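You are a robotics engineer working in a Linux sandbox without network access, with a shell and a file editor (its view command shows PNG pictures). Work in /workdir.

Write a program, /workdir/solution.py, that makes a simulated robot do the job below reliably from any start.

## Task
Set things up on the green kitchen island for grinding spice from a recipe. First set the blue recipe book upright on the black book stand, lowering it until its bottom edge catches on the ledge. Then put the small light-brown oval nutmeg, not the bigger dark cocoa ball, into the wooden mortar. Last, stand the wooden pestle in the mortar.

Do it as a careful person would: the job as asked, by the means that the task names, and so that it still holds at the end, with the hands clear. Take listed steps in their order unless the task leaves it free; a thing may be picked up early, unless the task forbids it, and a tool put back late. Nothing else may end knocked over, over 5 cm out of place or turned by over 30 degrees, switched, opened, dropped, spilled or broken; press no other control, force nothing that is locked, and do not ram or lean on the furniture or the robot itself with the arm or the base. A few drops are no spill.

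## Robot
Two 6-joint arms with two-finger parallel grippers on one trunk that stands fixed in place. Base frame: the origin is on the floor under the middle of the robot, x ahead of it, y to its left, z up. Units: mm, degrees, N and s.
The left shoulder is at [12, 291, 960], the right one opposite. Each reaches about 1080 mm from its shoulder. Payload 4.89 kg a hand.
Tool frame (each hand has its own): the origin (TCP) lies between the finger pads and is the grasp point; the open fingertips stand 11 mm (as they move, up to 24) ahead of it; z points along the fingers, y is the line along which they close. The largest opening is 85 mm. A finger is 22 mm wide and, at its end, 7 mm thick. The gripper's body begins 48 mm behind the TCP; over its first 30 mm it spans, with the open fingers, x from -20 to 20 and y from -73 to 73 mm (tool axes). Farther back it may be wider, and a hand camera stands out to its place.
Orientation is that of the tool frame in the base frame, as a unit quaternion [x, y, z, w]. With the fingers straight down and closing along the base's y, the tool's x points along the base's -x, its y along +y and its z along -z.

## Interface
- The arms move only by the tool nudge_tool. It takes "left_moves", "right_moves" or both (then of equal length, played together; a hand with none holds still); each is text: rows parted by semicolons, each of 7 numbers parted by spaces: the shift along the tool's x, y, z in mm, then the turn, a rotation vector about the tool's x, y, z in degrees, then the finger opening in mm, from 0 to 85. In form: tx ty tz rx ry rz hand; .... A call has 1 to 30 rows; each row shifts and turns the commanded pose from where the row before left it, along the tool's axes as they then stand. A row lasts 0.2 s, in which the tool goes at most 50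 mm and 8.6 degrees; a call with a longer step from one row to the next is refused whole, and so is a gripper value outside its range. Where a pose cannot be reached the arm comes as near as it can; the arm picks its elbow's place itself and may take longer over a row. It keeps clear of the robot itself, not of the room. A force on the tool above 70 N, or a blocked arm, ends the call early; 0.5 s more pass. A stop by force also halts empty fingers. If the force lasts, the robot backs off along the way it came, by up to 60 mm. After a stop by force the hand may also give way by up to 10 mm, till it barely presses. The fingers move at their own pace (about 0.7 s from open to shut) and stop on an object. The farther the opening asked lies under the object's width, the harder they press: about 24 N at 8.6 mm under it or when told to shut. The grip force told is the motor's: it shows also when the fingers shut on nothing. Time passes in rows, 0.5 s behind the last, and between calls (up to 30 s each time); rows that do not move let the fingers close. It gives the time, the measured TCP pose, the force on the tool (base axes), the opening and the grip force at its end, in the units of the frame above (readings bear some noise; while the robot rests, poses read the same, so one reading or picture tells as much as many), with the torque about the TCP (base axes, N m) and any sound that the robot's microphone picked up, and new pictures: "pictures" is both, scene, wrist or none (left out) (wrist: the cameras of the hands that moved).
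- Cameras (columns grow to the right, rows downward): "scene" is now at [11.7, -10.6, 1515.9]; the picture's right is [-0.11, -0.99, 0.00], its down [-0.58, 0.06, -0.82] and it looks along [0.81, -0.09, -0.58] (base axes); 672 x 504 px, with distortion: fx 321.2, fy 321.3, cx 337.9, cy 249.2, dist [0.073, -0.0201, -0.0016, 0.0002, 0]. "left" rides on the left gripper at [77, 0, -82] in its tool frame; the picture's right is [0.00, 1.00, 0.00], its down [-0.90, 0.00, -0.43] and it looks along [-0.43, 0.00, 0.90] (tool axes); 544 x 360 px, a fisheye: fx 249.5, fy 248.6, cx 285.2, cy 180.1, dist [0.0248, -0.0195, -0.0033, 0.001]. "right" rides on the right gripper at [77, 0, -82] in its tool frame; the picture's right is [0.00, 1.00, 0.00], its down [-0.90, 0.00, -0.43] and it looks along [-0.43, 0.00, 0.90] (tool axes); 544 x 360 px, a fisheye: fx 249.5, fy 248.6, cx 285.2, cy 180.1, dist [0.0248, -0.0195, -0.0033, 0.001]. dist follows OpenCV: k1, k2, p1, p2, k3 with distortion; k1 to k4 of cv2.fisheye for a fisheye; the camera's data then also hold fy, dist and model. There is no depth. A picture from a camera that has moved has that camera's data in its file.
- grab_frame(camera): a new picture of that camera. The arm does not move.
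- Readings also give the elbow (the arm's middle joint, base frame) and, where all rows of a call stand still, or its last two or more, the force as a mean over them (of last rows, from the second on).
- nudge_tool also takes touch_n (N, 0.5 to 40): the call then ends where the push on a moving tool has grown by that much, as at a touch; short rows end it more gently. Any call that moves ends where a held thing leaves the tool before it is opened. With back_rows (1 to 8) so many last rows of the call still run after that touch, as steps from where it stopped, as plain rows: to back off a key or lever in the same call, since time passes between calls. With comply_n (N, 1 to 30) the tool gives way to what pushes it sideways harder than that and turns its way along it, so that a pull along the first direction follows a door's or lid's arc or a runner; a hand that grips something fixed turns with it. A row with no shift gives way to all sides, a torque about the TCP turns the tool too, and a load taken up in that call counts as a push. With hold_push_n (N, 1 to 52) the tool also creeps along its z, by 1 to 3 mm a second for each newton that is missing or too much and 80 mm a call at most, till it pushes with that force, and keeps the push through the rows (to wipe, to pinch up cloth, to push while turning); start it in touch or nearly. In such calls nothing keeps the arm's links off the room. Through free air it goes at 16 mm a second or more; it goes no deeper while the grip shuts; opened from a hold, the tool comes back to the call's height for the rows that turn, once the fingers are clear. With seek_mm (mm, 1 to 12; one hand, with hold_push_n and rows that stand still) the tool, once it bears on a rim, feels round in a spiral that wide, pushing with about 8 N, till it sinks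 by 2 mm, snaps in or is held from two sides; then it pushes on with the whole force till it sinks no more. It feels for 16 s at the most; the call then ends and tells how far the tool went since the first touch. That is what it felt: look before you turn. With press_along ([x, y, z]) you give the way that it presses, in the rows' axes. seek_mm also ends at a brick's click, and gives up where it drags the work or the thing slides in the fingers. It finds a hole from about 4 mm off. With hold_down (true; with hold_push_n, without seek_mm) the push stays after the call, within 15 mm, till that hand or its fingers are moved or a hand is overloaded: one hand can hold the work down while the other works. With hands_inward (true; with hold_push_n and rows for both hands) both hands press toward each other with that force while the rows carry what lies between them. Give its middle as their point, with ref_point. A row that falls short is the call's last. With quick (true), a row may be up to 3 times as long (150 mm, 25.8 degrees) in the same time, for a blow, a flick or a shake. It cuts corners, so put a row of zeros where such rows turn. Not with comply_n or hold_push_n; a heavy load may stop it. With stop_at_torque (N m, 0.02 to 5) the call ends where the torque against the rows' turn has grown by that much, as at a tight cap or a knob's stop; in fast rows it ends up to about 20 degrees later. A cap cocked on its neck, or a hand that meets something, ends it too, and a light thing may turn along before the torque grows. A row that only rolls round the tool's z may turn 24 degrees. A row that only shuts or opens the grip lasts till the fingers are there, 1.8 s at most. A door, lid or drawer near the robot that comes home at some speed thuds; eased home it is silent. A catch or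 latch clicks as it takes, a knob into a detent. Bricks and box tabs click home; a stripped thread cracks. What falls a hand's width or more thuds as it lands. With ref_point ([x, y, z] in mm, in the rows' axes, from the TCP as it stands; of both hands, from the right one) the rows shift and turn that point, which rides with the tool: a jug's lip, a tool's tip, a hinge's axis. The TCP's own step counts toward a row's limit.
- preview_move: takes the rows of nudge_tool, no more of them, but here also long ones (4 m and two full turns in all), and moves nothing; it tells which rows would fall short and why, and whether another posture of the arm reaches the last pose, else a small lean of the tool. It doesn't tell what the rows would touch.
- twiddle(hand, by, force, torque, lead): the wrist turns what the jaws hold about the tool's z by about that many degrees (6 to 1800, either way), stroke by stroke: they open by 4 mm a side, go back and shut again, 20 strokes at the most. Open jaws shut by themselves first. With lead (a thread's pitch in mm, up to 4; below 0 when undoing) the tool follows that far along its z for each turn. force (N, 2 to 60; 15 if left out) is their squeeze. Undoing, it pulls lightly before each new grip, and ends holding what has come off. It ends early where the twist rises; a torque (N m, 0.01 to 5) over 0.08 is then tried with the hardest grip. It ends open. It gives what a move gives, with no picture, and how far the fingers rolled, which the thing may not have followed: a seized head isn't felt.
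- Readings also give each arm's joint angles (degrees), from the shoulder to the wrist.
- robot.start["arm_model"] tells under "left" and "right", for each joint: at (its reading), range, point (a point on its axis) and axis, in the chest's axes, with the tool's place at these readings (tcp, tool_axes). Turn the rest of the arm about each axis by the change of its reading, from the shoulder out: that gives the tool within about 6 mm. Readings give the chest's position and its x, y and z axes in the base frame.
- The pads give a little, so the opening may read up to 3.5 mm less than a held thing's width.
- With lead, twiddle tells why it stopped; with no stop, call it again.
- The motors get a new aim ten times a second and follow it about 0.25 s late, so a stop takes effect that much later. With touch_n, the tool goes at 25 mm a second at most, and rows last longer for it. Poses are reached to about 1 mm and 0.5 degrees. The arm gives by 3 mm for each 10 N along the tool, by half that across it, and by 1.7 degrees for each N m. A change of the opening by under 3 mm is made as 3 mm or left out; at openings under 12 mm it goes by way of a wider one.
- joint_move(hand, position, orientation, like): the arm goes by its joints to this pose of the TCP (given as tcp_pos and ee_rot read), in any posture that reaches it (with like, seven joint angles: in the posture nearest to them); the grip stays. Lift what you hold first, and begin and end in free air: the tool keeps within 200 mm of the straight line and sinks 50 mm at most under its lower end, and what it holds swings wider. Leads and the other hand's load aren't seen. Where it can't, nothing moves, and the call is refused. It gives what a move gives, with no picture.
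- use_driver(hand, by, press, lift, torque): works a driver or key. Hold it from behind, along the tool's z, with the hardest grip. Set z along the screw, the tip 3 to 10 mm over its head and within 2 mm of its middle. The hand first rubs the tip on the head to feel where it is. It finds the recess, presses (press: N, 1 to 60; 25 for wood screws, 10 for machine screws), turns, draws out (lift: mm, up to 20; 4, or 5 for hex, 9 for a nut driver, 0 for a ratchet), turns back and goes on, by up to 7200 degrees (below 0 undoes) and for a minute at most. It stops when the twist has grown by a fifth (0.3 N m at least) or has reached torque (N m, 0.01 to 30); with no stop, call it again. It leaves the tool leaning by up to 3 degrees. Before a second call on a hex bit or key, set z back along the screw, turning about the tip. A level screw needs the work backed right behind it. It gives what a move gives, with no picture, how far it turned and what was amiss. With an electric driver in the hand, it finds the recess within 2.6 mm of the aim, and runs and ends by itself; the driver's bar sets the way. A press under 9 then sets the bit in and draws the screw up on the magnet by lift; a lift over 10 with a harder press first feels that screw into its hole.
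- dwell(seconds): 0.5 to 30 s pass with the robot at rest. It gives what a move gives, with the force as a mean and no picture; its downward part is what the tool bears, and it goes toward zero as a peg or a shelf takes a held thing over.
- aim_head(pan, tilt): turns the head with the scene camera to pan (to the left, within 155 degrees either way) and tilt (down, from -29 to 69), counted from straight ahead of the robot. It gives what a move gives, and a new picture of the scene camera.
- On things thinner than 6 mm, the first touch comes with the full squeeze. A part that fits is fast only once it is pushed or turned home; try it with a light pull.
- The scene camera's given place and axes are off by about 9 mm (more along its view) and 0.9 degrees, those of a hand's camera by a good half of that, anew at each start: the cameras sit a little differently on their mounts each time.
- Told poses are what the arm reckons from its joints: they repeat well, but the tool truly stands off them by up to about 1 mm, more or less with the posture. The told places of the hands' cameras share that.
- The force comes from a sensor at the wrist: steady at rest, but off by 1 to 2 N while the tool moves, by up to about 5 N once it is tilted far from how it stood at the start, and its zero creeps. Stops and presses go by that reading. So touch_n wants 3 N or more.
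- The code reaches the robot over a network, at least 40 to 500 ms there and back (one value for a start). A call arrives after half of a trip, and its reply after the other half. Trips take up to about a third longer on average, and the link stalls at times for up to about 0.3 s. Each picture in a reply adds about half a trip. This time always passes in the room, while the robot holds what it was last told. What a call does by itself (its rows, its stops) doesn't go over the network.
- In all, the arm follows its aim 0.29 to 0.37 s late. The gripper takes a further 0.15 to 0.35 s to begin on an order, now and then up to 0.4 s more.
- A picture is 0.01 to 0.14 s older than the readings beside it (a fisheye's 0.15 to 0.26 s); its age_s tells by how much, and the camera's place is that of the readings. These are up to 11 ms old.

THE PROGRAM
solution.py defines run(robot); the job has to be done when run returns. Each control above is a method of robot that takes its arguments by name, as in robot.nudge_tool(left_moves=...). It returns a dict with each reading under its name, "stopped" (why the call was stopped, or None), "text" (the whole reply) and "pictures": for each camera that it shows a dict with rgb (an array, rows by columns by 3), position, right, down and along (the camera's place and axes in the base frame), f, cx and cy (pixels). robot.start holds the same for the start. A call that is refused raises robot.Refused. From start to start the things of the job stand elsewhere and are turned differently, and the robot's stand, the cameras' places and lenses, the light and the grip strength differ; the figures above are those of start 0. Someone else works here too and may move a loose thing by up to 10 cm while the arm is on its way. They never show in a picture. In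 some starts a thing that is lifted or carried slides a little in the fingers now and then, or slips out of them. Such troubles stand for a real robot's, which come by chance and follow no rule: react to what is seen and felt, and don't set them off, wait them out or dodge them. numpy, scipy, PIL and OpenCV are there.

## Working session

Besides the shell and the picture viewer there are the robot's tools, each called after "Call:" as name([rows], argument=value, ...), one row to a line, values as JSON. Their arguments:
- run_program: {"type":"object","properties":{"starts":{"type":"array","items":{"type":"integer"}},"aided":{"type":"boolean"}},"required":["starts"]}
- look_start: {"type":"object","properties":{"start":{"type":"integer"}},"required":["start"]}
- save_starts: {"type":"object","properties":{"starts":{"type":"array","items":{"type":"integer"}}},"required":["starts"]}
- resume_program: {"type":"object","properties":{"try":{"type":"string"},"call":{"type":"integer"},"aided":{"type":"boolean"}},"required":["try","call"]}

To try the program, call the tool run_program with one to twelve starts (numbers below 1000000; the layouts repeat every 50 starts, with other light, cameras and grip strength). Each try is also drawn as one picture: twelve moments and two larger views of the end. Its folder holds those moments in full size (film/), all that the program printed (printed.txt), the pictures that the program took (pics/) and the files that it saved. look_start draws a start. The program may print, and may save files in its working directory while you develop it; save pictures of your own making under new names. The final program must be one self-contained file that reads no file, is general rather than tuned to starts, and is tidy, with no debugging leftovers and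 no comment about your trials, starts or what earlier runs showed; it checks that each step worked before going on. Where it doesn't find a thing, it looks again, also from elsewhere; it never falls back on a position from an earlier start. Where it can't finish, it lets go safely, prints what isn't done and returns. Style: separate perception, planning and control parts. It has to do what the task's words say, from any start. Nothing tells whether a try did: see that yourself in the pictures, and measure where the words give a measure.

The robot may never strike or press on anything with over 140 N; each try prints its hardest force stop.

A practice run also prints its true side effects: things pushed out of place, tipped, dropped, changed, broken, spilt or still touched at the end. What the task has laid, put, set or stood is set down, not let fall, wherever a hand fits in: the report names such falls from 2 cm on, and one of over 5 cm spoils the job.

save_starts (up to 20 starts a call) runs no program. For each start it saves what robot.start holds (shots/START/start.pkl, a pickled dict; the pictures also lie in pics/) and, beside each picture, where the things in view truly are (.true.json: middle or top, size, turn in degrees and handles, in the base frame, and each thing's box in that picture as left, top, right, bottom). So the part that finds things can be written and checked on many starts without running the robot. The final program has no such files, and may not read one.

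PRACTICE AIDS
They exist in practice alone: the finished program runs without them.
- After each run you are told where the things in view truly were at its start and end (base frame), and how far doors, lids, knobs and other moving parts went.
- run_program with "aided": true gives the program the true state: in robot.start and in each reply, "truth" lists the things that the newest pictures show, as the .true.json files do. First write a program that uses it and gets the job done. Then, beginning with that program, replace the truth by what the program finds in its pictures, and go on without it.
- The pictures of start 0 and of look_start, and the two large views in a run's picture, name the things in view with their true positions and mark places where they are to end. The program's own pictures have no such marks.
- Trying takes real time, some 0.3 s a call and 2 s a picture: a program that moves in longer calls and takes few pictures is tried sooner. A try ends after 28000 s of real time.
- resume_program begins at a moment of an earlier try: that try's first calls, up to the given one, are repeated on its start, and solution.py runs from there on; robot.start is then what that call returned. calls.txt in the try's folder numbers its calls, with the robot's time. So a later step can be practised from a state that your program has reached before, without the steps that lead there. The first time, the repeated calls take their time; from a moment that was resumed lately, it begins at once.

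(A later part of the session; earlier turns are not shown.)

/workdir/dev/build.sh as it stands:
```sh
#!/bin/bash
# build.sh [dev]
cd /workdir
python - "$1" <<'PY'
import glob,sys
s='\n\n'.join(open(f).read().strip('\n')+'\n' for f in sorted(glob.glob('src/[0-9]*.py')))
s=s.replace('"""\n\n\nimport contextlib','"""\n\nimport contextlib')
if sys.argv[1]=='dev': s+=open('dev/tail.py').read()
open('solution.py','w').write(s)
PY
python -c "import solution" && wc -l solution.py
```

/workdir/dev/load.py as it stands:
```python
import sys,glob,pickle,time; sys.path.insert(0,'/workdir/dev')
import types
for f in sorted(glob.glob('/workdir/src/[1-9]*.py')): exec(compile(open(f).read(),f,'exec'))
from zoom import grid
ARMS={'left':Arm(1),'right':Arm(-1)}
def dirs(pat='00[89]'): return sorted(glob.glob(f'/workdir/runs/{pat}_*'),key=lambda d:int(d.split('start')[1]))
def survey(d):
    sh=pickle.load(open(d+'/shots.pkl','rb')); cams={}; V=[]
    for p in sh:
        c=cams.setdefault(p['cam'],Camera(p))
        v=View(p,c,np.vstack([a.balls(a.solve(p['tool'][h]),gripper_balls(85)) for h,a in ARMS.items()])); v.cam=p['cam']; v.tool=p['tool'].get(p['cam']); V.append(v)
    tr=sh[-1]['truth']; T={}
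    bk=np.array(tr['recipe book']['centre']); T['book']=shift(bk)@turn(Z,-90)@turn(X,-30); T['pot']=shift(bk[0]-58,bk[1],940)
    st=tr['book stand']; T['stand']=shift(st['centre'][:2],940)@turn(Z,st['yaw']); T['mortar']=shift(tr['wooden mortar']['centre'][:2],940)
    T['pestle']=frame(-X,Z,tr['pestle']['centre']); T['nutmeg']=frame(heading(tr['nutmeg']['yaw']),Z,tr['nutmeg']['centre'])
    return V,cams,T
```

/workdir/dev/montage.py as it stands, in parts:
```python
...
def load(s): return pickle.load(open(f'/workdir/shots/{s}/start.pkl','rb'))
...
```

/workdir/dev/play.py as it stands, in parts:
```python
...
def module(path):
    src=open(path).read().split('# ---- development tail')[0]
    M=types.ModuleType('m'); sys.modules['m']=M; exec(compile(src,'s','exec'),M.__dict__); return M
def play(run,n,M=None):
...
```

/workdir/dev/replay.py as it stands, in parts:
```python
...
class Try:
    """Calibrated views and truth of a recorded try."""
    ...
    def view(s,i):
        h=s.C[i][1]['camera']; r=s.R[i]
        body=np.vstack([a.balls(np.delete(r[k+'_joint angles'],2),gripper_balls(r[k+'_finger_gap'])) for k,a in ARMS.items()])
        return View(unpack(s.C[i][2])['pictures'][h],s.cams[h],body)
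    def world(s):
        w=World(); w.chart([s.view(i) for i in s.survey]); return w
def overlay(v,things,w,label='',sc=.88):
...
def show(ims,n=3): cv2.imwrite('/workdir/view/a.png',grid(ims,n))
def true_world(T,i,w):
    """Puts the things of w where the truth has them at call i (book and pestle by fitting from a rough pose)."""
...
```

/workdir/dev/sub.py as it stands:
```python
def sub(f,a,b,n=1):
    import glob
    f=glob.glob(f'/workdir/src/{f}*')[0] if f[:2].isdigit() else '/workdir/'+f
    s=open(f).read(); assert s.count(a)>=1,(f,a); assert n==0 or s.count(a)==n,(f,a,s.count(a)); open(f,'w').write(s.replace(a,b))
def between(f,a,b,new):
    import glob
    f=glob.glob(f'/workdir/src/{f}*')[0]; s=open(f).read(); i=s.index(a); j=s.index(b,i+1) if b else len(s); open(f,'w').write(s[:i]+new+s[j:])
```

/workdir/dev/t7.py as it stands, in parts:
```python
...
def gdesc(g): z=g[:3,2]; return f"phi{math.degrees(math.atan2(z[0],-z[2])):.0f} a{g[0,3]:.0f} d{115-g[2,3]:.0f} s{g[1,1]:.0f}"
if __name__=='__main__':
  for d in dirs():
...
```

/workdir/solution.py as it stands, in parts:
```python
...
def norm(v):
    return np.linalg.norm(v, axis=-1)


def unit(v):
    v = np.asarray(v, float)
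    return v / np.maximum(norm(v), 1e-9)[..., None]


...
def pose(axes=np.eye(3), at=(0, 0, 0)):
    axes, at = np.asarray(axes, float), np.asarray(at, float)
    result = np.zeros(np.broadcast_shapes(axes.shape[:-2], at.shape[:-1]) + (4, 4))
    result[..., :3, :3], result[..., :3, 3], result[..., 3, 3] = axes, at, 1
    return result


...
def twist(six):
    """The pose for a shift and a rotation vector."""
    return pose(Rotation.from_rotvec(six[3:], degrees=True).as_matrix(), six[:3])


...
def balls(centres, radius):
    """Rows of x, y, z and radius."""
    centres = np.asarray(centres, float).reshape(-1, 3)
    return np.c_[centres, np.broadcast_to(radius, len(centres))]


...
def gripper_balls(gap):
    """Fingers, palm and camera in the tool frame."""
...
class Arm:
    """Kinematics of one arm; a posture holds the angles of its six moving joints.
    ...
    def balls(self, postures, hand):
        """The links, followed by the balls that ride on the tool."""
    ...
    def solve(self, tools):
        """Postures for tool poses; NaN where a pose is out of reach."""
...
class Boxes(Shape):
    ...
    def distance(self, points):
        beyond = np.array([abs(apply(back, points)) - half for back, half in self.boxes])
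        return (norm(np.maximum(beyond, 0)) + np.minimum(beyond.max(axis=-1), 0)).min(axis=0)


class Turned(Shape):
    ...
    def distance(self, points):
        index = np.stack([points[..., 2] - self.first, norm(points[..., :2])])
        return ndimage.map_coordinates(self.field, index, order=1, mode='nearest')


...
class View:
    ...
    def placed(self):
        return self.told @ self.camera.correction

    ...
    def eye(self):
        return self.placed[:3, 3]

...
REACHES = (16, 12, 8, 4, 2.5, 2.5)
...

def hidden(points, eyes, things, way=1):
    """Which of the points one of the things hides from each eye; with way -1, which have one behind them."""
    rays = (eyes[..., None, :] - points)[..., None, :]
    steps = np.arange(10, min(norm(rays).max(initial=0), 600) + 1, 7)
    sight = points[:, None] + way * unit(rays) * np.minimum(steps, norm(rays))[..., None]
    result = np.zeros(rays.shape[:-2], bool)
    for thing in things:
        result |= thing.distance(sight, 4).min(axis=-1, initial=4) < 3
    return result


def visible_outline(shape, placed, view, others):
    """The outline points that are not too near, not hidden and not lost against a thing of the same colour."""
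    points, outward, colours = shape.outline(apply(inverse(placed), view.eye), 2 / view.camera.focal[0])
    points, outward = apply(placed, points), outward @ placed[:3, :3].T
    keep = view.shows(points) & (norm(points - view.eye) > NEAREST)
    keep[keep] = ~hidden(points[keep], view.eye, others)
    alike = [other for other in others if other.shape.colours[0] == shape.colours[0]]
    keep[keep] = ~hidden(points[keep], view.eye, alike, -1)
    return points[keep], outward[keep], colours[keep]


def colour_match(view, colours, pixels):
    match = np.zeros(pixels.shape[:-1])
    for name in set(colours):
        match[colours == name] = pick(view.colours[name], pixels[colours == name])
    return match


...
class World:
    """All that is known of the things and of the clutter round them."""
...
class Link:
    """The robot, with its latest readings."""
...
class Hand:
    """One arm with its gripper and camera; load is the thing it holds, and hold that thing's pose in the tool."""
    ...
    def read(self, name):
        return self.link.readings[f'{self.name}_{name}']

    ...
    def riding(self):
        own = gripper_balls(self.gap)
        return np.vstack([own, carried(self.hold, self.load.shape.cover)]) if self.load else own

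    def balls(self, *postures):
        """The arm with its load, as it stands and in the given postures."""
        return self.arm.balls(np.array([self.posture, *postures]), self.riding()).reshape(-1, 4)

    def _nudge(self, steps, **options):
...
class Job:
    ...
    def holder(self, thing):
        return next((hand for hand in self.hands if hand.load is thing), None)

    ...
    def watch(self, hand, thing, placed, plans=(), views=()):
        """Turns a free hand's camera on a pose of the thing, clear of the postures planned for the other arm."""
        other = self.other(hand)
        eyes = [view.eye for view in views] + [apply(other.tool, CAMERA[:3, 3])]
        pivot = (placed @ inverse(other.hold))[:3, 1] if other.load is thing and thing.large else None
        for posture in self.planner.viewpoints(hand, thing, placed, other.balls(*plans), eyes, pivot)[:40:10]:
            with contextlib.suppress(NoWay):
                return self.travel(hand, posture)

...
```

```bash
cd /workdir; cat > dev/t60.py <<'PY'
import pickle,sys,numpy as np
sys.path.insert(0,'/workdir')
import solution as S
from scipy.spatial.transform import Rotation as R
np.set_printoptions(precision=0,suppress=True,linewidth=160)
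c=pickle.load(open('/workdir/runs/026_start202/rec.pkl','rb'))
L,Rr=S.Arm(1),S.Arm(-1)
def tool(r,h): return S.pose(R.from_quat(r[h+'_ee_rot']).as_matrix(),r[h+'_tcp_pos'])
last=c[0][2]
for i,(n,kw,r) in enumerate(c[1:],1):
    if n=='nudge_tool' and 'left_moves' in kw:
        t=tool(last,'left'); ts=[]
        for row in kw['left_moves'].split(';'):
            t=t@S.twist(np.array(list(map(float,row.split()))[:6])); ts.append(t)
        err=S.norm(t[:3,3]-tool(r,'left')[:3,3])
        ql=np.delete(r['left_joint angles'],2); qr=np.delete(r['right_joint angles'],2)
        br=Rr.balls(qr,S.gripper_balls(r['right_finger_gap']))
        def gap(q):
            bl=L.balls(q,S.gripper_balls(85)); d=S.cdist(bl[:,:3],br[:,:3])-bl[:,3:]-br[:,3]; k=np.unravel_index(d.argmin(),d.shape); return f'{d.min():.0f}@{k[0]},{k[1]}'
        if i>36 and i<158: print(i,len(ts),f'err{err:.0f}',gap(ql),'planned end',gap(L.solve(t)),'min on way',min((gap(L.solve(x)) for x in ts),key=lambda s:float(s.split('@')[0])))
    if 'left_ee_rot' in r: last=r
PY
python dev/t60.py | head -70
```

```text
37 30 err103 -23@30,32 planned end -22@96,40 min on way -45@39,32
38 4 err1 10@30,32 planned end 9@30,32 min on way -16@30,32
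39 30 err1 118@32,33 planned end 118@32,33 min on way 10@30,32
40 16 err1 146@42,91 planned end 145@42,91 min on way 130@32,33
42 17 err0 116@42,40 planned end 116@42,40 min on way 101@43,40
45 30 err7 7@33,8 planned end -3@33,8 min on way -3@33,8
46 6 err25 7@33,8 planned end -26@33,8 min on way -26@33,8
47 4 err1 63@33,8 planned end 63@33,8 min on way 14@33,8
48 7 err1 88@33,8 planned end 87@33,8 min on way 62@33,8
50 28 err1 130@68,40 planned end 131@68,40 min on way 88@33,8
52 24 err2 342@141,32 planned end 343@8,8 min on way 130@68,40
54 30 err64 -20@142,32 planned end -45@37,32 min on way -45@37,32
55 4 err1 6@142,32 planned end 5@142,32 min on way -14@142,32
56 30 err0 19@29,32 planned end 19@29,32 min on way 6@142,32
57 25 err1 133@119,40 planned end 133@119,40 min on way 19@29,32
59 18 err1 110@42,40 planned end 109@42,40 min on way 45@43,40
62 23 err23 4@33,8 planned end -25@33,8 min on way -25@33,8
63 4 err1 23@33,8 planned end 23@33,8 min on way 9@33,8
64 7 err1 87@33,8 planned end 88@33,8 min on way 24@33,8
66 28 err1 132@68,40 planned end 131@68,40 min on way 87@33,8
68 24 err2 343@141,32 planned end 343@8,8 min on way 132@68,40
70 30 err81 -19@142,32 planned end -18@30,32 min on way -35@141,32
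71 4 err1 12@142,32 planned end 12@142,32 min on way -12@142,32
72 30 err1 89@119,40 planned end 89@119,40 min on way 12@142,32
73 10 err0 147@42,91 planned end 146@42,91 min on way 96@119,40
75 17 err1 115@42,40 planned end 116@42,40 min on way 101@43,40
78 30 err8 6@33,8 planned end -4@33,8 min on way -4@33,8
79 6 err24 6@33,8 planned end -25@33,8 min on way -25@33,8
80 4 err0 59@33,8 planned end 60@33,8 min on way 13@33,8
81 7 err0 88@33,8 planned end 88@33,8 min on way 60@33,8
83 30 err1 132@68,40 planned end 132@68,40 min on way 88@33,8
85 24 err2 342@141,32 planned end 343@8,8 min on way 133@68,40
87 30 err82 -26@29,32 planned end -28@30,32 min on way -38@30,32
88 4 err1 -8@29,32 planned end -8@29,32 min on way -23@29,32
89 30 err1 8@29,32 planned end 7@29,32 min on way -9@29,32
90 30 err1 10@27,32 planned end 10@27,32 min on way 4@27,32
91 30 err1 93@33,33 planned end 92@33,33 min on way 7@33,33
92 13 err1 147@42,91 planned end 146@42,91 min on way 102@42,40
94 17 err0 116@42,40 planned end 116@42,40 min on way 102@43,40
97 30 err7 7@33,8 planned end -1@33,8 min on way -1@33,8
98 6 err25 7@33,8 planned end -24@33,8 min on way -24@33,8
99 4 err0 71@33,8 planned end 71@33,8 min on way 15@33,8
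100 7 err0 87@33,8 planned end 89@33,8 min on way 71@33,8
102 30 err1 133@68,40 planned end 132@68,40 min on way 87@33,8
103 2 err1 131@68,40 planned end 132@68,40 min on way 132@68,40
105 24 err3 341@141,32 planned end 343@8,8 min on way 132@68,40
107 30 err91 -26@29,32 planned end -28@133,40 min on way -46@29,32
108 4 err1 1@29,32 planned end 0@29,32 min on way -17@29,32
109 30 err0 54@141,40 planned end 54@141,40 min on way 0@29,32
110 11 err1 134@119,40 planned end 134@119,40 min on way 62@141,40
112 19 err0 109@42,40 planned end 108@42,40 min on way 85@44,40
115 23 err23 5@33,8 planned end -24@33,8 min on way -24@33,8
116 4 err1 23@33,8 planned end 24@33,8 min on way 10@33,8
117 7 err1 87@33,8 planned end 89@33,8 min on way 24@33,8
119 28 err1 132@68,40 planned end 132@68,40 min on way 88@33,8
121 24 err2 342@8,8 planned end 343@8,8 min on way 132@68,40
123 30 err97 -28@30,32 planned end -2@111,40 min on way -41@30,32
124 4 err1 4@30,32 planned end 4@30,32 min on way -21@30,32
125 30 err0 19@29,33 planned end 20@29,33 min on way 4@30,32
126 30 err1 96@131,40 planned end 97@131,40 min on way 18@27,33
127 9 err1 146@42,91 planned end 146@42,91 min on way 102@131,40
129 17 err0 117@42,40 planned end 116@42,40 min on way 101@42,40
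132 30 err22 5@33,32 planned end 12@33,24 min on way 4@33,32
133 4 err2 9@33,32 planned end 9@33,32 min on way 3@33,32
134 30 err1 44@30,40 planned end 44@30,40 min on way 12@33,32
135 16 err0 127@42,40 planned end 126@42,40 min on way 48@30,40
137 15 err1 109@42,40 planned end 108@42,40 min on way 69@42,40
140 23 err22 5@33,8 planned end -24@33,8 min on way -24@33,8
141 4 err0 24@33,8 planned end 24@33,8 min on way 11@33,8
142 7 err0 89@33,8 planned end 89@33,8 min on way 24@33,8
```

```bash
cd /workdir; cat dev/play.py; cat dev/replay.py | head -70
```

```text
"""play(run, n): plays a recorded try through its own solution.py until call n is done and the next is asked; gives module and job."""
import sys,pickle,cv2,types,numpy as np
np.set_printoptions(suppress=True,linewidth=170,precision=1)
class End(BaseException): pass
def unpack(r):
    r=dict(r); r['pictures']={k:dict(p,rgb=cv2.imdecode(p['rgb'],1)) for k,p in r['pictures'].items()}; return r
def module(path):
    src=open(path).read().split('# ---- development tail')[0]
    M=types.ModuleType('m'); sys.modules['m']=M; exec(compile(src,'s','exec'),M.__dict__); return M
def play(run,n,M=None):
    d=f'/workdir/runs/{run}'; M=M or module(d+'/solution.py'); C=pickle.load(open(d+'/rec.pkl','rb'))
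    class R:
        Refused=KeyError; start=unpack(C[0][2]); i=0
        def __getattr__(s,name):
            def f(**k):
                if s.i>=n: raise End
                s.i+=1; assert C[s.i][0]==name,(s.i,name,C[s.i][0]); return unpack(C[s.i][2])
            return f
    job=M.Job(R()); f0=M.Job.carry_out
    def co(j,e): j.errand=e; return f0(j,e)
    M.Job.carry_out=co
    try: job.run()
    except End: pass
    return M,job
"""Offline helpers for recorded tries."""
from load import *
exec(open('/workdir/dev/tail.py').read())
class End(BaseException): pass
def unpack(r):
    r=dict(r); r['pictures']={k:dict(p,rgb=cv2.imdecode(p['rgb'],1)) for k,p in r['pictures'].items()}; return r
def record(d): return pickle.load(open(f'/workdir/runs/{d}/rec.pkl','rb'))
class Try:
    """Calibrated views and truth of a recorded try."""
    def __init__(s,d):
        s.C=record(d); s.R=[]; s.truths=[]; r={}; tr={}
        for n,kw,x in s.C:
            r={**r,**x}; s.R.append(r); tr={**tr,**{t['name']:t for t in x.get('truth') or []}}; s.truths.append(tr)
        s.cams={h:Camera(s.C[0][2]['pictures'][h]) for h in ARMS}
        s.shots=[i for i,(n,kw,x) in enumerate(s.C) if n=='grab_frame']; s.survey=s.shots[:2*len(SURVEY)]
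        for h in ARMS:
            I=[i for i in s.survey if s.C[i][1]['camera']==h]; V=[s.view(i) for i in I]; learn_table_colour(V); calibrate(V,s.tool(I[-1],h))
    def tool(s,i,h): r=s.R[i]; return pose(Rotation.from_quat(r[h+'_ee_rot']).as_matrix(),r[h+'_tcp_pos'])
    def view(s,i):
        h=s.C[i][1]['camera']; r=s.R[i]
        body=np.vstack([a.balls(np.delete(r[k+'_joint angles'],2),gripper_balls(r[k+'_finger_gap'])) for k,a in ARMS.items()])
        return View(unpack(s.C[i][2])['pictures'][h],s.cams[h],body)
    def world(s):
        w=World(); w.chart([s.view(i) for i in s.survey]); return w
def overlay(v,things,w,label='',sc=.88):
    im=np.ascontiguousarray((255*(v.rgb[:,:,::-1]/255)**.7).astype(np.uint8)); im[v.uncovered<.5]=im[v.uncovered<.5]*[1,.7,1]
    im=cv2.resize(im,None,fx=sc,fy=sc,interpolation=cv2.INTER_AREA)
    for t in things:
        P,O,Cn=visible_outline(t.shape,t.placed,v,w.known(t,w.nutmeg))
        if not len(P): continue
        n,f,c=trace(v,P,O,lambda at:colour_match(v,Cn,at),2.5); g=c*ramp(abs(f),2,1)
        for p,k in zip(v.project(P),g): cv2.circle(im,tuple(((p+.5)*sc).astype(int)),1,(0,int(255*k),int(255*(1-k))),-1)
        label+=f' {g.mean():.2f}'
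    cv2.putText(im,label,(5,20),0,.6,(0,255,255),2); return im
def show(ims,n=3): cv2.imwrite('/workdir/view/a.png',grid(ims,n))
def true_world(T,i,w):
    """Puts the things of w where the truth has them at call i (book and pestle by fitting from a rough pose)."""
    tr=T.truths[i]; s=tr['book stand']; w.stand.placed=shift(s['centre'][:2],940)@turn(Z,s['yaw']); w.mortar.placed=shift(tr['wooden mortar']['centre'][:2],940)
    b=tr['recipe book']
    if norm(np.subtract(b['centre'],s['centre']))<80:
        w.book.placed=shift(b['centre'])@turn(Z,b['yaw'])@turn(X,-(18+b['tilt']*(1 if b['centre'][2]<1062 else -1)))
    p=tr['pestle']
    if abs(p['centre'][2]-1075)<3: w.pestle.placed=shift(p['centre'])
    n=tr['nutmeg']; w.nutmeg.placed=frame(heading(n['yaw']),Z,n['centre'])
```

```bash
cd /workdir/dev; cat > t61.py <<'PY'
from play import *
M=module('/workdir/runs/026_start202/solution.py')
f=M.Hand.balls
def g(s,*p):
    if len(p) and np.isnan(np.array(p)).any(): print('NaN plan',np.isnan(np.array(p)[:,0]))
    return f(s,*p)
M.Hand.balls=g
play('026_start202',37,M)
PY
python t61.py
cat > t62.py <<'PY'
from replay import *
T=Try('026_start200'); w=T.world(); true_world(T,120,w)
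import play
ims=[]
for n in (116,120):
    M,job=play.play('026_start200',n)
    print(n,job.world.pestle.placed[:3,3],T.truths[n]['pestle']['centre'])
    h=job.holder(job.world.pestle)
    if n==116: hold=h.hold.copy()
    for hd in ((hold,) if n==116 else (hold,h.hold)):
        w.pestle.placed=h.tool@hd
        ims+=[overlay(T.view(i),[w.pestle],w,str(i),1.2) for i in (n-1,n)]
show(ims,2)
PY
python t62.py
```

```text
NaN plan [False False  True]
Trying again: the pestle slipped out of the fingers.
Trying again: the pestle slipped out of the fingers.
116 [ 728.   184.3 1165.8] [728.0, 184.0, 1164.0]
Trying again: the pestle slipped out of the fingers.
Trying again: the pestle slipped out of the fingers.
120 [ 725.8  189.4 1090.4] [728.0, 187.0, 1075.0]
```

View /workdir/view/a.png

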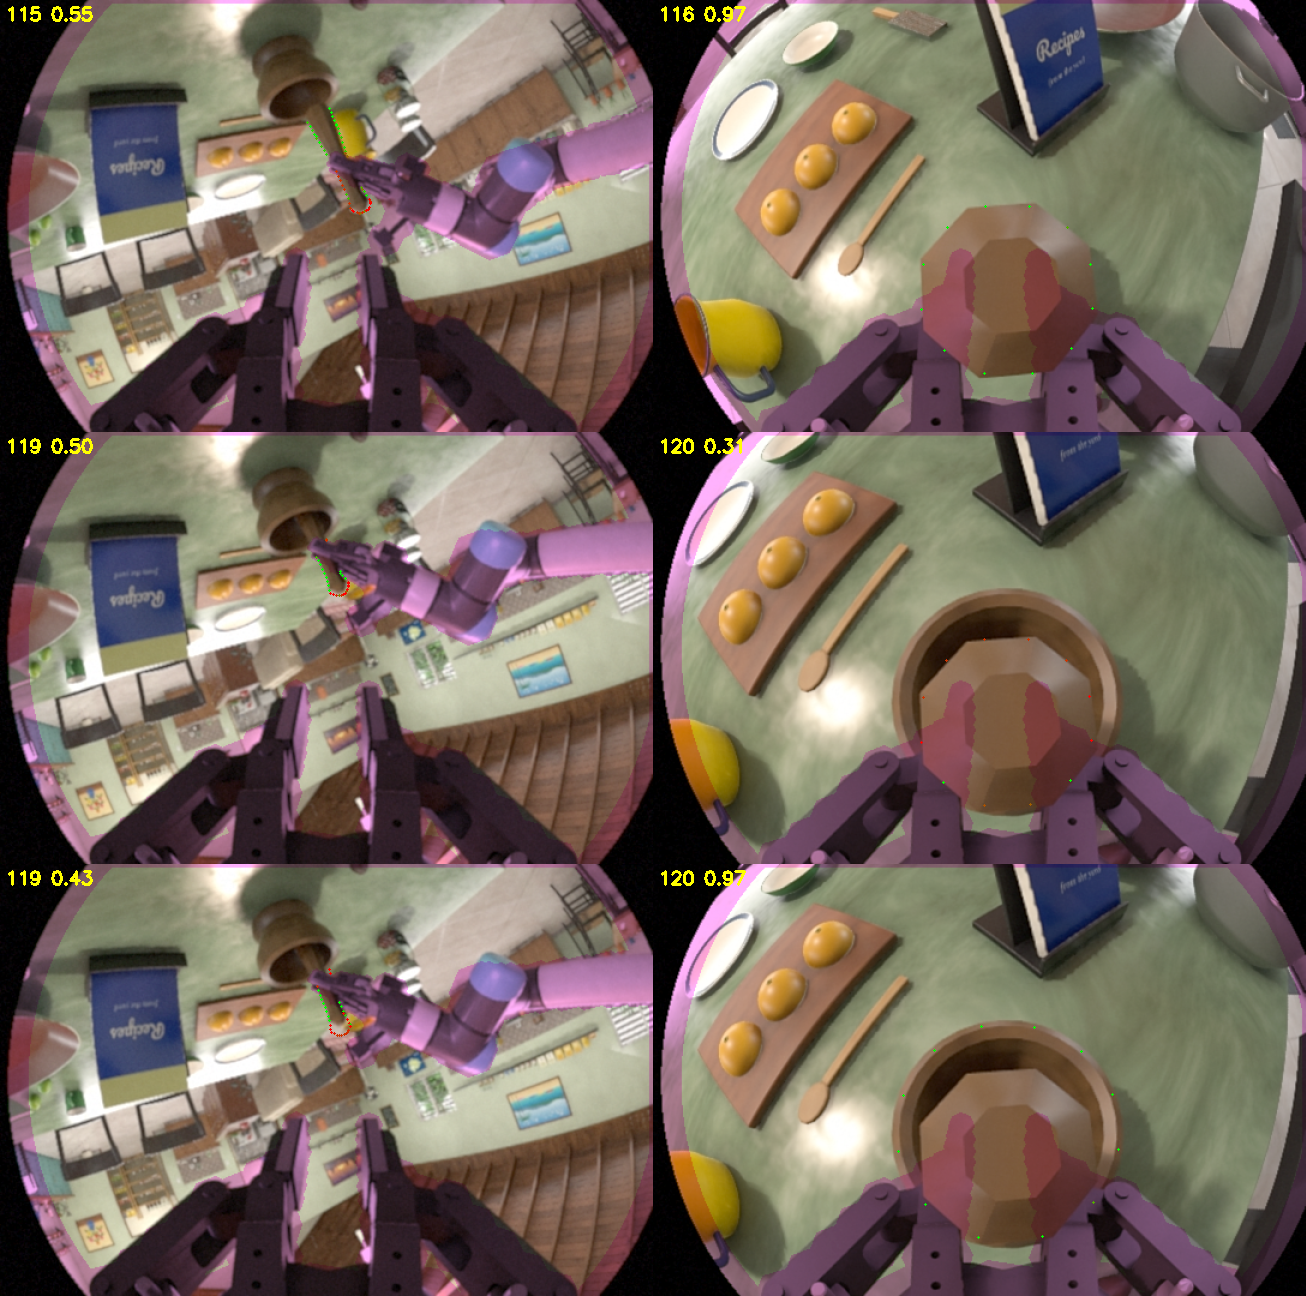

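```bash
cd /workdir/dev; nproc; ls -d ../runs/*/rec.pkl | wc -l; python - <<'PY'
from sub import *
sub('50','''def hidden(points, eyes, things, way=1):
    """Which of the points one of the things hides from each eye; with way -1, which have one behind them."""
    rays = (eyes[..., None, :] - points)[..., None, :]
    steps = np.arange(10, min(norm(rays).max(initial=0), 600) + 1, 7)
    sight = points[:, None] + way * unit(rays) * np.minimum(steps, norm(rays))[..., None]
    result = np.zeros(rays.shape[:-2], bool)
    for thing in things:
        result |= thing.distance(sight, 4).min(axis=-1, initial=4) < 3
    return result
''','''def hidden(points, eyes, things):
    """Which of the points one of the things hides from each eye."""
    rays = (eyes[..., None, :] - points)[..., None, :]
    steps = np.arange(10, min(norm(rays).max(initial=0), 600) + 1, 7)
    sight = points[:, None] + unit(rays) * np.minimum(steps, norm(rays))[..., None]
    result = np.zeros(rays.shape[:-2], bool)
    for thing in things:
        result |= thing.distance(sight, 4).min(axis=-1, initial=4) < 3
    return result


def seen_against(points, eye, things):
    """Which of the points have one of the things behind them, or so nearly that its edge may pass for theirs."""
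    rays, steps = (points - eye)[:, None], np.arange(10, 400, 7)
    sight = points[:, None] + unit(rays) * steps[:, None]
    margins = np.minimum(REACHES[-1] * (1 + steps / norm(rays)), 14)
    result = np.zeros(len(points), bool)
    for thing in things:
        result |= np.any(thing.distance(sight, 15) < margins, axis=-1)
    return result
''')
sub('50',"~hidden(points[keep], view.eye, alike, -1)","~seen_against(points[keep], view.eye, alike)")
sub('90','''        """The arm with its load, as it stands and in the given postures."""
        return self.arm.balls(np.array([self.posture, *postures]), self.riding()).reshape(-1, 4)
''','''        """The arm with its load, as it stands and in those of the given postures that it can reach."""
        postures = np.array([self.posture, *postures])
        return self.arm.balls(postures[~np.isnan(postures[:, 0])], self.riding()).reshape(-1, 4)
''')
sub('90','''[:40:10]:
            with contextlib.suppress(NoWay):''','''[:40:10]:
            with contextlib.suppress(NoWay, Blocked):''')
PY
cd ..; dev/build.sh; cat > dev/t63.py <<'PY'
"""Old against new visible_outline in every follow / locate of the wooden things, on recorded tries."""
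import sys,copy,io,contextlib
from play import *
new=open('/workdir/solution.py').read()
part=new[new.index('def hidden('):new.index('def colour_match(')]
def one(run):
    M=module(f'/workdir/runs/{run}/solution.py'); C=pickle.load(open(f'/workdir/runs/{run}/rec.pkl','rb'))
    old=(M.hidden,M.visible_outline); exec(part,M.__dict__); nw=(M.hidden,M.visible_outline); M.hidden,M.visible_outline=old
    tr={}; out=[]; box=[0]
    call=M.Link.call
    def c(s,*a,**k):
        r=call(s,*a,**k); box[0]+=1
        tr.update({t['name']:t for t in r.get('truth') or []}); return r
    M.Link.call=c
    f=M.World.follow
    def g(w,h,v,*a):
        if h.load.name!='pestle': return f(w,h,v,*a)
        keep=(h.hold.copy(),h.load.placed.copy()); res=[]
        for fn in (nw,old):
            h.hold,h.load.placed=keep[0].copy(),keep[1].copy(); M.hidden,M.visible_outline=fn
            r=f(w,h,v,*a); res+=[r,float(M.norm(h.load.placed[:3,3]-tr['pestle']['centre']))]
        out.append((run,box[0],tr['pestle']['centre'][2],*res)); return r
    M.World.follow=g
    try:
        with contextlib.redirect_stdout(io.StringIO()): play(run,9999,M)
    except Exception as e: print(run,'broke',box[0],repr(e)[:80])
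    return out
if __name__=='__main__':
    import glob,multiprocessing as mp
    runs=[p.split('/')[-2] for a in sys.argv[1:] for p in sorted(glob.glob(f'/workdir/runs/{a}*/rec.pkl'))]
    with mp.Pool(4,maxtasksperchild=1) as P: R=sum(P.map(one,runs,1),[])
    pickle.dump(R,open('/tmp/t63.pkl','wb'))
    A=np.array([r[3:] for r in R],float)
    print(len(A),'new ok',A[:,0].mean(),'err',np.percentile(A[:,1],[50,90,99]),'old ok',A[:,2].mean(),np.percentile(A[:,3],[50,90,99]))
    for r in R:
        if r[3]!=r[5] or abs(r[4]-r[6])>2 or r[4]>6: print(r[:3],'new',r[3],round(r[4],1),'old',r[5],round(r[6],1))
PY
cd dev; time OMP_NUM_THREADS=1 timeout 570 python t63.py 026_start200 021 024
```

```text
2
102
1909 solution.py
024_start153 broke 41 AssertionError((42, 'nudge_tool', 'grab_frame'))
024_start156 broke 40 AssertionError((41, 'nudge_tool', 'grab_frame'))
024_start162 broke 40 AssertionError((41, 'nudge_tool', 'grab_frame'))
024_start169 broke 41 AssertionError((42, 'nudge_tool', 'grab_frame'))
024_start173 broke 40 AssertionError((41, 'nudge_tool', 'grab_frame'))
024_start178 broke 39 AssertionError((40, 'nudge_tool', 'grab_frame'))
53 new ok 1.0 err [2.7 4.1 5.3] old ok 0.9245283018867925 [ 2.5 15.5 22.1]
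('026_start200', 120, 1075.0) new True 3.9 old True 15.7
('026_start200', 132, 1075.0) new True 3.7 old True 15.4
('026_start200', 144, 1075.0) new True 4.1 old True 15.5
('026_start200', 149, 1149.0) new True 5.3 old True 2.7
('026_start200', 156, 1075.0) new True 4.2 old True 18.7
('026_start200', 168, 1075.0) new True 4.2 old True 18.9
('026_start200', 180, 1075.0) new True 4.0 old True 19.8
('026_start200', 192, 1075.0) new True 3.6 old True 24.6
('026_start200', 197, 1144.0) new True 3.7 old True 6.4
('026_start200', 200, 1160.0) new True 2.9 old True 6.5
('026_start200', 204, 1075.0) new True 3.3 old False 6.7
('021_start16', 240, 1170.0) new True 1.2 old False 0.7
('021_start16', 245, 1166.0) new True 0.8 old False 0.7
('021_start61', 122, 1075.0) new True 3.2 old False 2.4
('021_start86', 101, 1104.0) new True 5.2 old True 1.6
real	6m15.963s
user	12m16.163s
sys	0m4.158s
```

```bash
cd /workdir/dev; (OMP_NUM_THREADS=1 python t63.py 016 017 018 > /tmp/t63.out 2>&1 &) ; cd ../runs/025_start200; sed -n 52,85p calls.txt | tr '\n' ';'; echo; ls pics | grep png | tr '\n' ' '
```

```text
52 164.1 s nudge_tool;53 165.9 s nudge_tool;54 166.0 s grab_frame;55 166.2 s grab_frame;56 169.9 s nudge_tool;57 174.7 s nudge_tool;58 174.8 s grab_frame;59 175.1 s grab_frame;60 180.4 s nudge_tool;61 184.7 s nudge_tool;62 189.4 s nudge_tool;63 189.5 s grab_frame;64 189.7 s grab_frame;65 196.7 s nudge_tool;66 198.0 s nudge_tool;67 199.6 s nudge_tool;68 201.2 s nudge_tool;69 202.8 s nudge_tool;70 207.8 s nudge_tool;71 211.2 s nudge_tool;72 219.0 s nudge_tool;73 223.0 s nudge_tool;74 223.1 s grab_frame;75 223.3 s grab_frame;76 226.3 s nudge_tool;77 226.4 s grab_frame;78 226.6 s grab_frame;79 232.2 s nudge_tool;80 234.8 s nudge_tool;81 234.9 s grab_frame;82 235.1 s grab_frame;83 236.7 s nudge_tool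;84 241.3 s nudge_tool;85 241.4 s grab_frame;
000_left.png 000_right.png 000_scene.png 002_right.png 005_right.png 007_right.png 010_right.png 012_right.png 015_right.png 019_left.png 022_left.png 024_left.png 027_left.png 029_left.png 032_left.png 040_right.png 041_left.png 052_right.png 053_left.png 055_right.png 056_left.png 059_left.png 061_left.png 064_right.png 065_left.png 068_left.png 071_right.png 072_left.png 076_right.png 077_left.png 082_right.png 083_left.png 096_right.png 097_left.png 099_right.png 100_left.png 104_right.png 105_left.png 108_right.png 109_left.png 112_left.png 114_right.png 120_right.png 121_left.png 126_right.png 127_left.png 133_right.png 134_left.png 144_right.png 145_left.png 147_right.png 148_left.png 151_right.png 154_right.png 155_left.png 158_right.png 159_left.png 
```

```bash
cd /workdir/runs/025_start200; python - <<'PY'
import cv2,numpy as np,json
names=['082_right','083_left','096_right','097_left','099_right','100_left','104_right','105_left','108_right','109_left','112_left','114_right']
ims=[]
for n in names:
    im=cv2.imread(f'pics/{n}.png'); im=(255*(im/255)**.7).astype(np.uint8); im=cv2.resize(im,None,fx=.8,fy=.8,interpolation=cv2.INTER_AREA); cv2.putText(im,n,(5,20),0,.6,(0,255,255),2); ims.append(im)
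    j=json.load(open(f'pics/{n}.json')); print(n,j['position'])
cv2.imwrite('/workdir/view/a.png',np.vstack([np.hstack(ims[i:i+4]) for i in (0,4,8)]))
PY
```

```text
082_right [757.9, -291.0, 1211.4]
083_left [511.7, -61.0, 1138.7]
096_right [837.3, -11.7, 1309.8]
097_left [636.9, 135.8, 1165.1]
099_right [837.3, -11.5, 1309.9]
100_left [687.0, 247.5, 1167.7]
104_right [837.2, -11.5, 1310.0]
105_left [696.9, 230.2, 1071.3]
108_right [837.2, -11.5, 1310.0]
109_left [687.4, 245.7, 1157.6]
112_left [845.2, 318.9, 1189.9]
114_right [547.3, 147.8, 1187.6]
```

View /workdir/view/a.png

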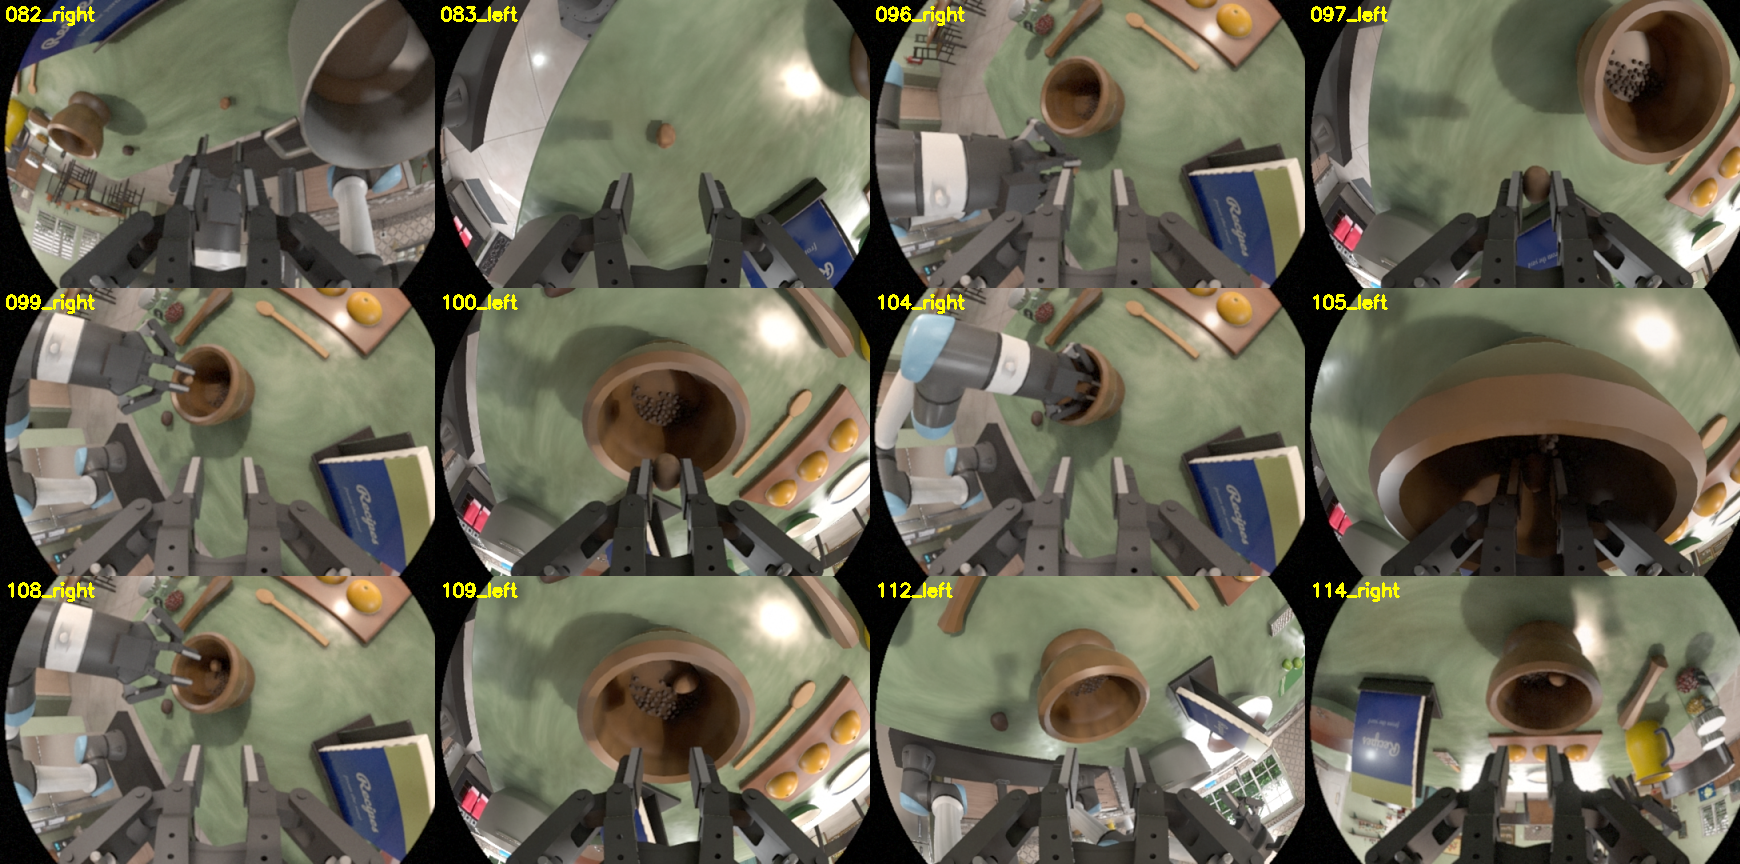

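```bash
cd /workdir; dev/build.sh dev
```

```text
1991 solution.py
```

Call:
run_program(starts=[202,200,201,203,204,206,207,209,210,211,212,214], aided=true)

```text
start 202: the program ran to its end; ended at 344 s after 103 calls; force stops 0; side effects: none; picture: runs/027_start202/film.png
truly, at the start (base frame, mm): recipe book middle [638.0, -390.0, 1048.0], turned -90.0 degrees; book stand middle [696.0, -73.0, 1041.0], turned -49.0 degrees; nutmeg middle [510.0, 307.0, 950.0], turned 47.0 degrees; wooden mortar middle [768.0, 196.0, 993.0], turned 57.0 degrees; pestle middle [809.0, 363.0, 961.0], turned -180.0 degrees
truly, at the end (base frame, mm): recipe book middle [696.0, -69.0, 1059.0], turned -49.0 degrees; book stand middle [696.0, -73.0, 1041.0], turned -49.0 degrees; nutmeg middle [761.0, 174.0, 989.0], turned 9.0 degrees; wooden mortar middle [768.0, 196.0, 993.0], turned 57.0 degrees; pestle middle [768.0, 217.0, 1075.0], turned 13.0 degrees; soup pot middle [580.0, -390.0, 1020.0], turned 90.0 degrees
t344 calls104 real1254 cpu88 mem323

start 200: the simulator could not run this start; take another

start 201: the simulator could not run this start; take another

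start 203: the program ran to its end; ended at 336 s after 106 calls; force stops 0; side effects: none; picture: runs/027_start203/film.png
truly, at the start (base frame, mm): recipe book middle [638.0, -340.0, 1048.0], turned -90.0 degrees; book stand middle [725.0, -18.0, 1041.0], turned -100.0 degrees; nutmeg middle [494.0, 337.0, 950.0], turned 81.0 degrees; wooden mortar middle [701.0, 231.0, 993.0], turned -143.0 degrees; pestle middle [809.0, 413.0, 961.0], turned -180.0 degrees
truly, at the end (base frame, mm): recipe book middle [727.0, -21.0, 1059.0], turned -100.0 degrees; book stand middle [726.0, -18.0, 1041.0], turned -100.0 degrees; nutmeg middle [712.0, 251.0, 989.0], turned 49.0 degrees; wooden mortar middle [701.0, 231.0, 993.0], turned -143.0 degrees; pestle middle [686.0, 215.0, 1075.0], turned 171.0 degrees; soup pot middle [580.0, -340.0, 1020.0], turned 90.0 degrees
truly, parts that move: left island drawer slides from 0 (shut) to 343 (open) mm: 0 at the start, 0 to 0 on the way, 0 at the end
t336 calls107 real1321 cpu95 mem389

start 204: the simulator could not run this start; take another

start 206: the simulator could not run this start; take another

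start 207: the program ran to its end; ended at 378 s after 113 calls; force stops 0; side effects: none; picture: runs/027_start207/film.png
truly, at the start (base frame, mm): recipe book middle [688.0, -290.0, 1048.0], turned -90.0 degrees; book stand middle [853.0, 61.0, 1041.0], turned -37.0 degrees; nutmeg middle [689.0, 247.0, 950.0], turned 44.0 degrees; wooden mortar middle [848.0, 285.0, 993.0], turned -73.0 degrees; pestle middle [859.0, 463.0, 961.0], turned -180.0 degrees
truly, at the end (base frame, mm): recipe book middle [851.0, 66.0, 1059.0], turned -37.0 degrees; book stand middle [854.0, 61.0, 1041.0], turned -37.0 degrees; nutmeg middle [829.0, 305.0, 989.0], turned 109.0 degrees; wooden mortar middle [847.0, 286.0, 993.0], turned -73.0 degrees; pestle middle [855.0, 266.0, 1075.0], turned -120.0 degrees; soup pot middle [630.0, -290.0, 1020.0], turned 90.0 degrees
truly, parts that move: left island drawer slides from 0 (shut) to 343 (open) mm: 0 at the start, 0 to 0 on the way, 0 at the end
34 Trying again: there is no free way for the arm.
t378 calls114 real1387 cpu101 mem370

start 209: the program ran to its end; ended at 378 s after 122 calls; force stops 0; side effects: none; picture: runs/027_start209/film.png
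truly, at the start (base frame, mm): recipe book middle [688.0, -340.0, 1048.0], turned -90.0 degrees; book stand middle [846.0, 3.0, 1041.0], turned 33.0 degrees; nutmeg middle [704.0, 375.0, 950.0], turned -54.0 degrees; wooden mortar middle [844.0, 297.0, 993.0], turned -91.0 degrees; pestle middle [859.0, 413.0, 961.0], turned -180.0 degrees
truly, at the end (base frame, mm): recipe book middle [843.0, 9.0, 1061.0], turned 33.0 degrees; book stand middle [846.0, 3.0, 1041.0], turned 33.0 degrees; nutmeg middle [834.0, 323.0, 989.0], turned -84.0 degrees; wooden mortar middle [844.0, 297.0, 993.0], turned -91.0 degrees; pestle middle [856.0, 278.0, 1075.0], turned -134.0 degrees; soup pot middle [630.0, -340.0, 1020.0], turned 90.0 degrees
t378 calls123 real1409 cpu92 mem343

start 210: the program ran to its end; ended at 429 s after 125 calls; force stops 0; side effects: none; picture: runs/027_start210/film.png
truly, at the start (base frame, mm): recipe book middle [588.0, -340.0, 1048.0], turned -90.0 degrees; book stand middle [796.0, -70.0, 1041.0], turned 5.0 degrees; nutmeg middle [577.0, -48.0, 950.0], turned 73.0 degrees; wooden mortar middle [676.0, 201.0, 993.0], turned 41.0 degrees; pestle middle [759.0, 413.0, 961.0], turned -180.0 degrees
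truly, at the end (base frame, mm): recipe book middle [793.0, -65.0, 1060.0], turned 5.0 degrees; book stand middle [796.0, -69.0, 1041.0], turned 5.0 degrees; nutmeg middle [666.0, 181.0, 989.0], turned 48.0 degrees; wooden mortar middle [676.0, 201.0, 993.0], turned 41.0 degrees; pestle middle [688.0, 217.0, 1075.0], turned -7.0 degrees; soup pot middle [530.0, -340.0, 1020.0], turned 90.0 degrees; lid middle [713.0, 522.0, 1052.0], turned -98.0 degrees; cocoa ball middle [520.0, 280.0, 956.0], turned 90.0 degrees
truly, parts that move: left island drawer slides from 0 (shut) to 343 (open) mm: 0 at the start, 0 to 0 on the way, 0 at the end
51 Trying again: no hand can take the recipe book where it lies.
96 Trying again: the pestle slipped out of the fingers.
t428 calls126 real1405 cpu103 mem365

start 211: the simulator could not run this start; take another

start 212: the simulator could not run this start; take another

start 214: the simulator could not run this start; take another
```

```bash
free -m; cat /sys/fs/cgroup/memory.max /sys/fs/cgroup/memory.events 2>/dev/null; df -h /workdir /tmp | cat; pgrep -fa t63 | head -3; cat /tmp/t63.out; ls /workdir/runs | grep 027; ls /workdir/runs/027_start200 2>/dev/null
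```

```text
               total        used        free      shared  buff/cache   available
Mem:            3984         385        3612          13         221        3599
Swap:              0           0           0
Filesystem      Size  Used Avail Use% Mounted on
/dev/vda        252G  7.1G   75G   9% /
/dev/vda        252G  7.1G   75G   9% /
016_start11 broke 90 NameError("name 'NEAREST' is not defined")
016_start0 broke 123 NameError("name 'NEAREST' is not defined")
016_start12 broke 129 NameError("name 'NEAREST' is not defined")
016_start10 broke 122 NameError("name 'NEAREST' is not defined")
016_start14 broke 91 NameError("name 'NEAREST' is not defined")
016_start17 broke 100 NameError("name 'NEAREST' is not defined")
016_start5 broke 95 NameError("name 'NEAREST' is not defined")
016_start9 broke 104 NameError("name 'NEAREST' is not defined")
016_start8 broke 101 NameError("name 'NEAREST' is not defined")
017_start20 broke 96 NameError("name 'NEAREST' is not defined")
017_start19 broke 124 NameError("name 'NEAREST' is not defined")
017_start22 broke 108 NameError("name 'NEAREST' is not defined")
017_start23 broke 90 NameError("name 'NEAREST' is not defined")
017_start24 broke 110 NameError("name 'NEAREST' is not defined")
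017_start16 broke 266 NameError("name 'NEAREST' is not defined")
017_start26 broke 91 NameError("name 'NEAREST' is not defined")
017_start25 broke 99 NameError("name 'NEAREST' is not defined")
017_start27 broke 113 NameError("name 'NEAREST' is not defined")
017_start28 broke 93 NameError("name 'NEAREST' is not defined")
017_start29 broke 103 NameError("name 'NEAREST' is not defined")
027_start200
027_start201
027_start202
027_start203
027_start204
027_start206
027_start207
027_start209
027_start210
027_start211
027_start212
027_start214
pics
printed.txt
solution.py
```

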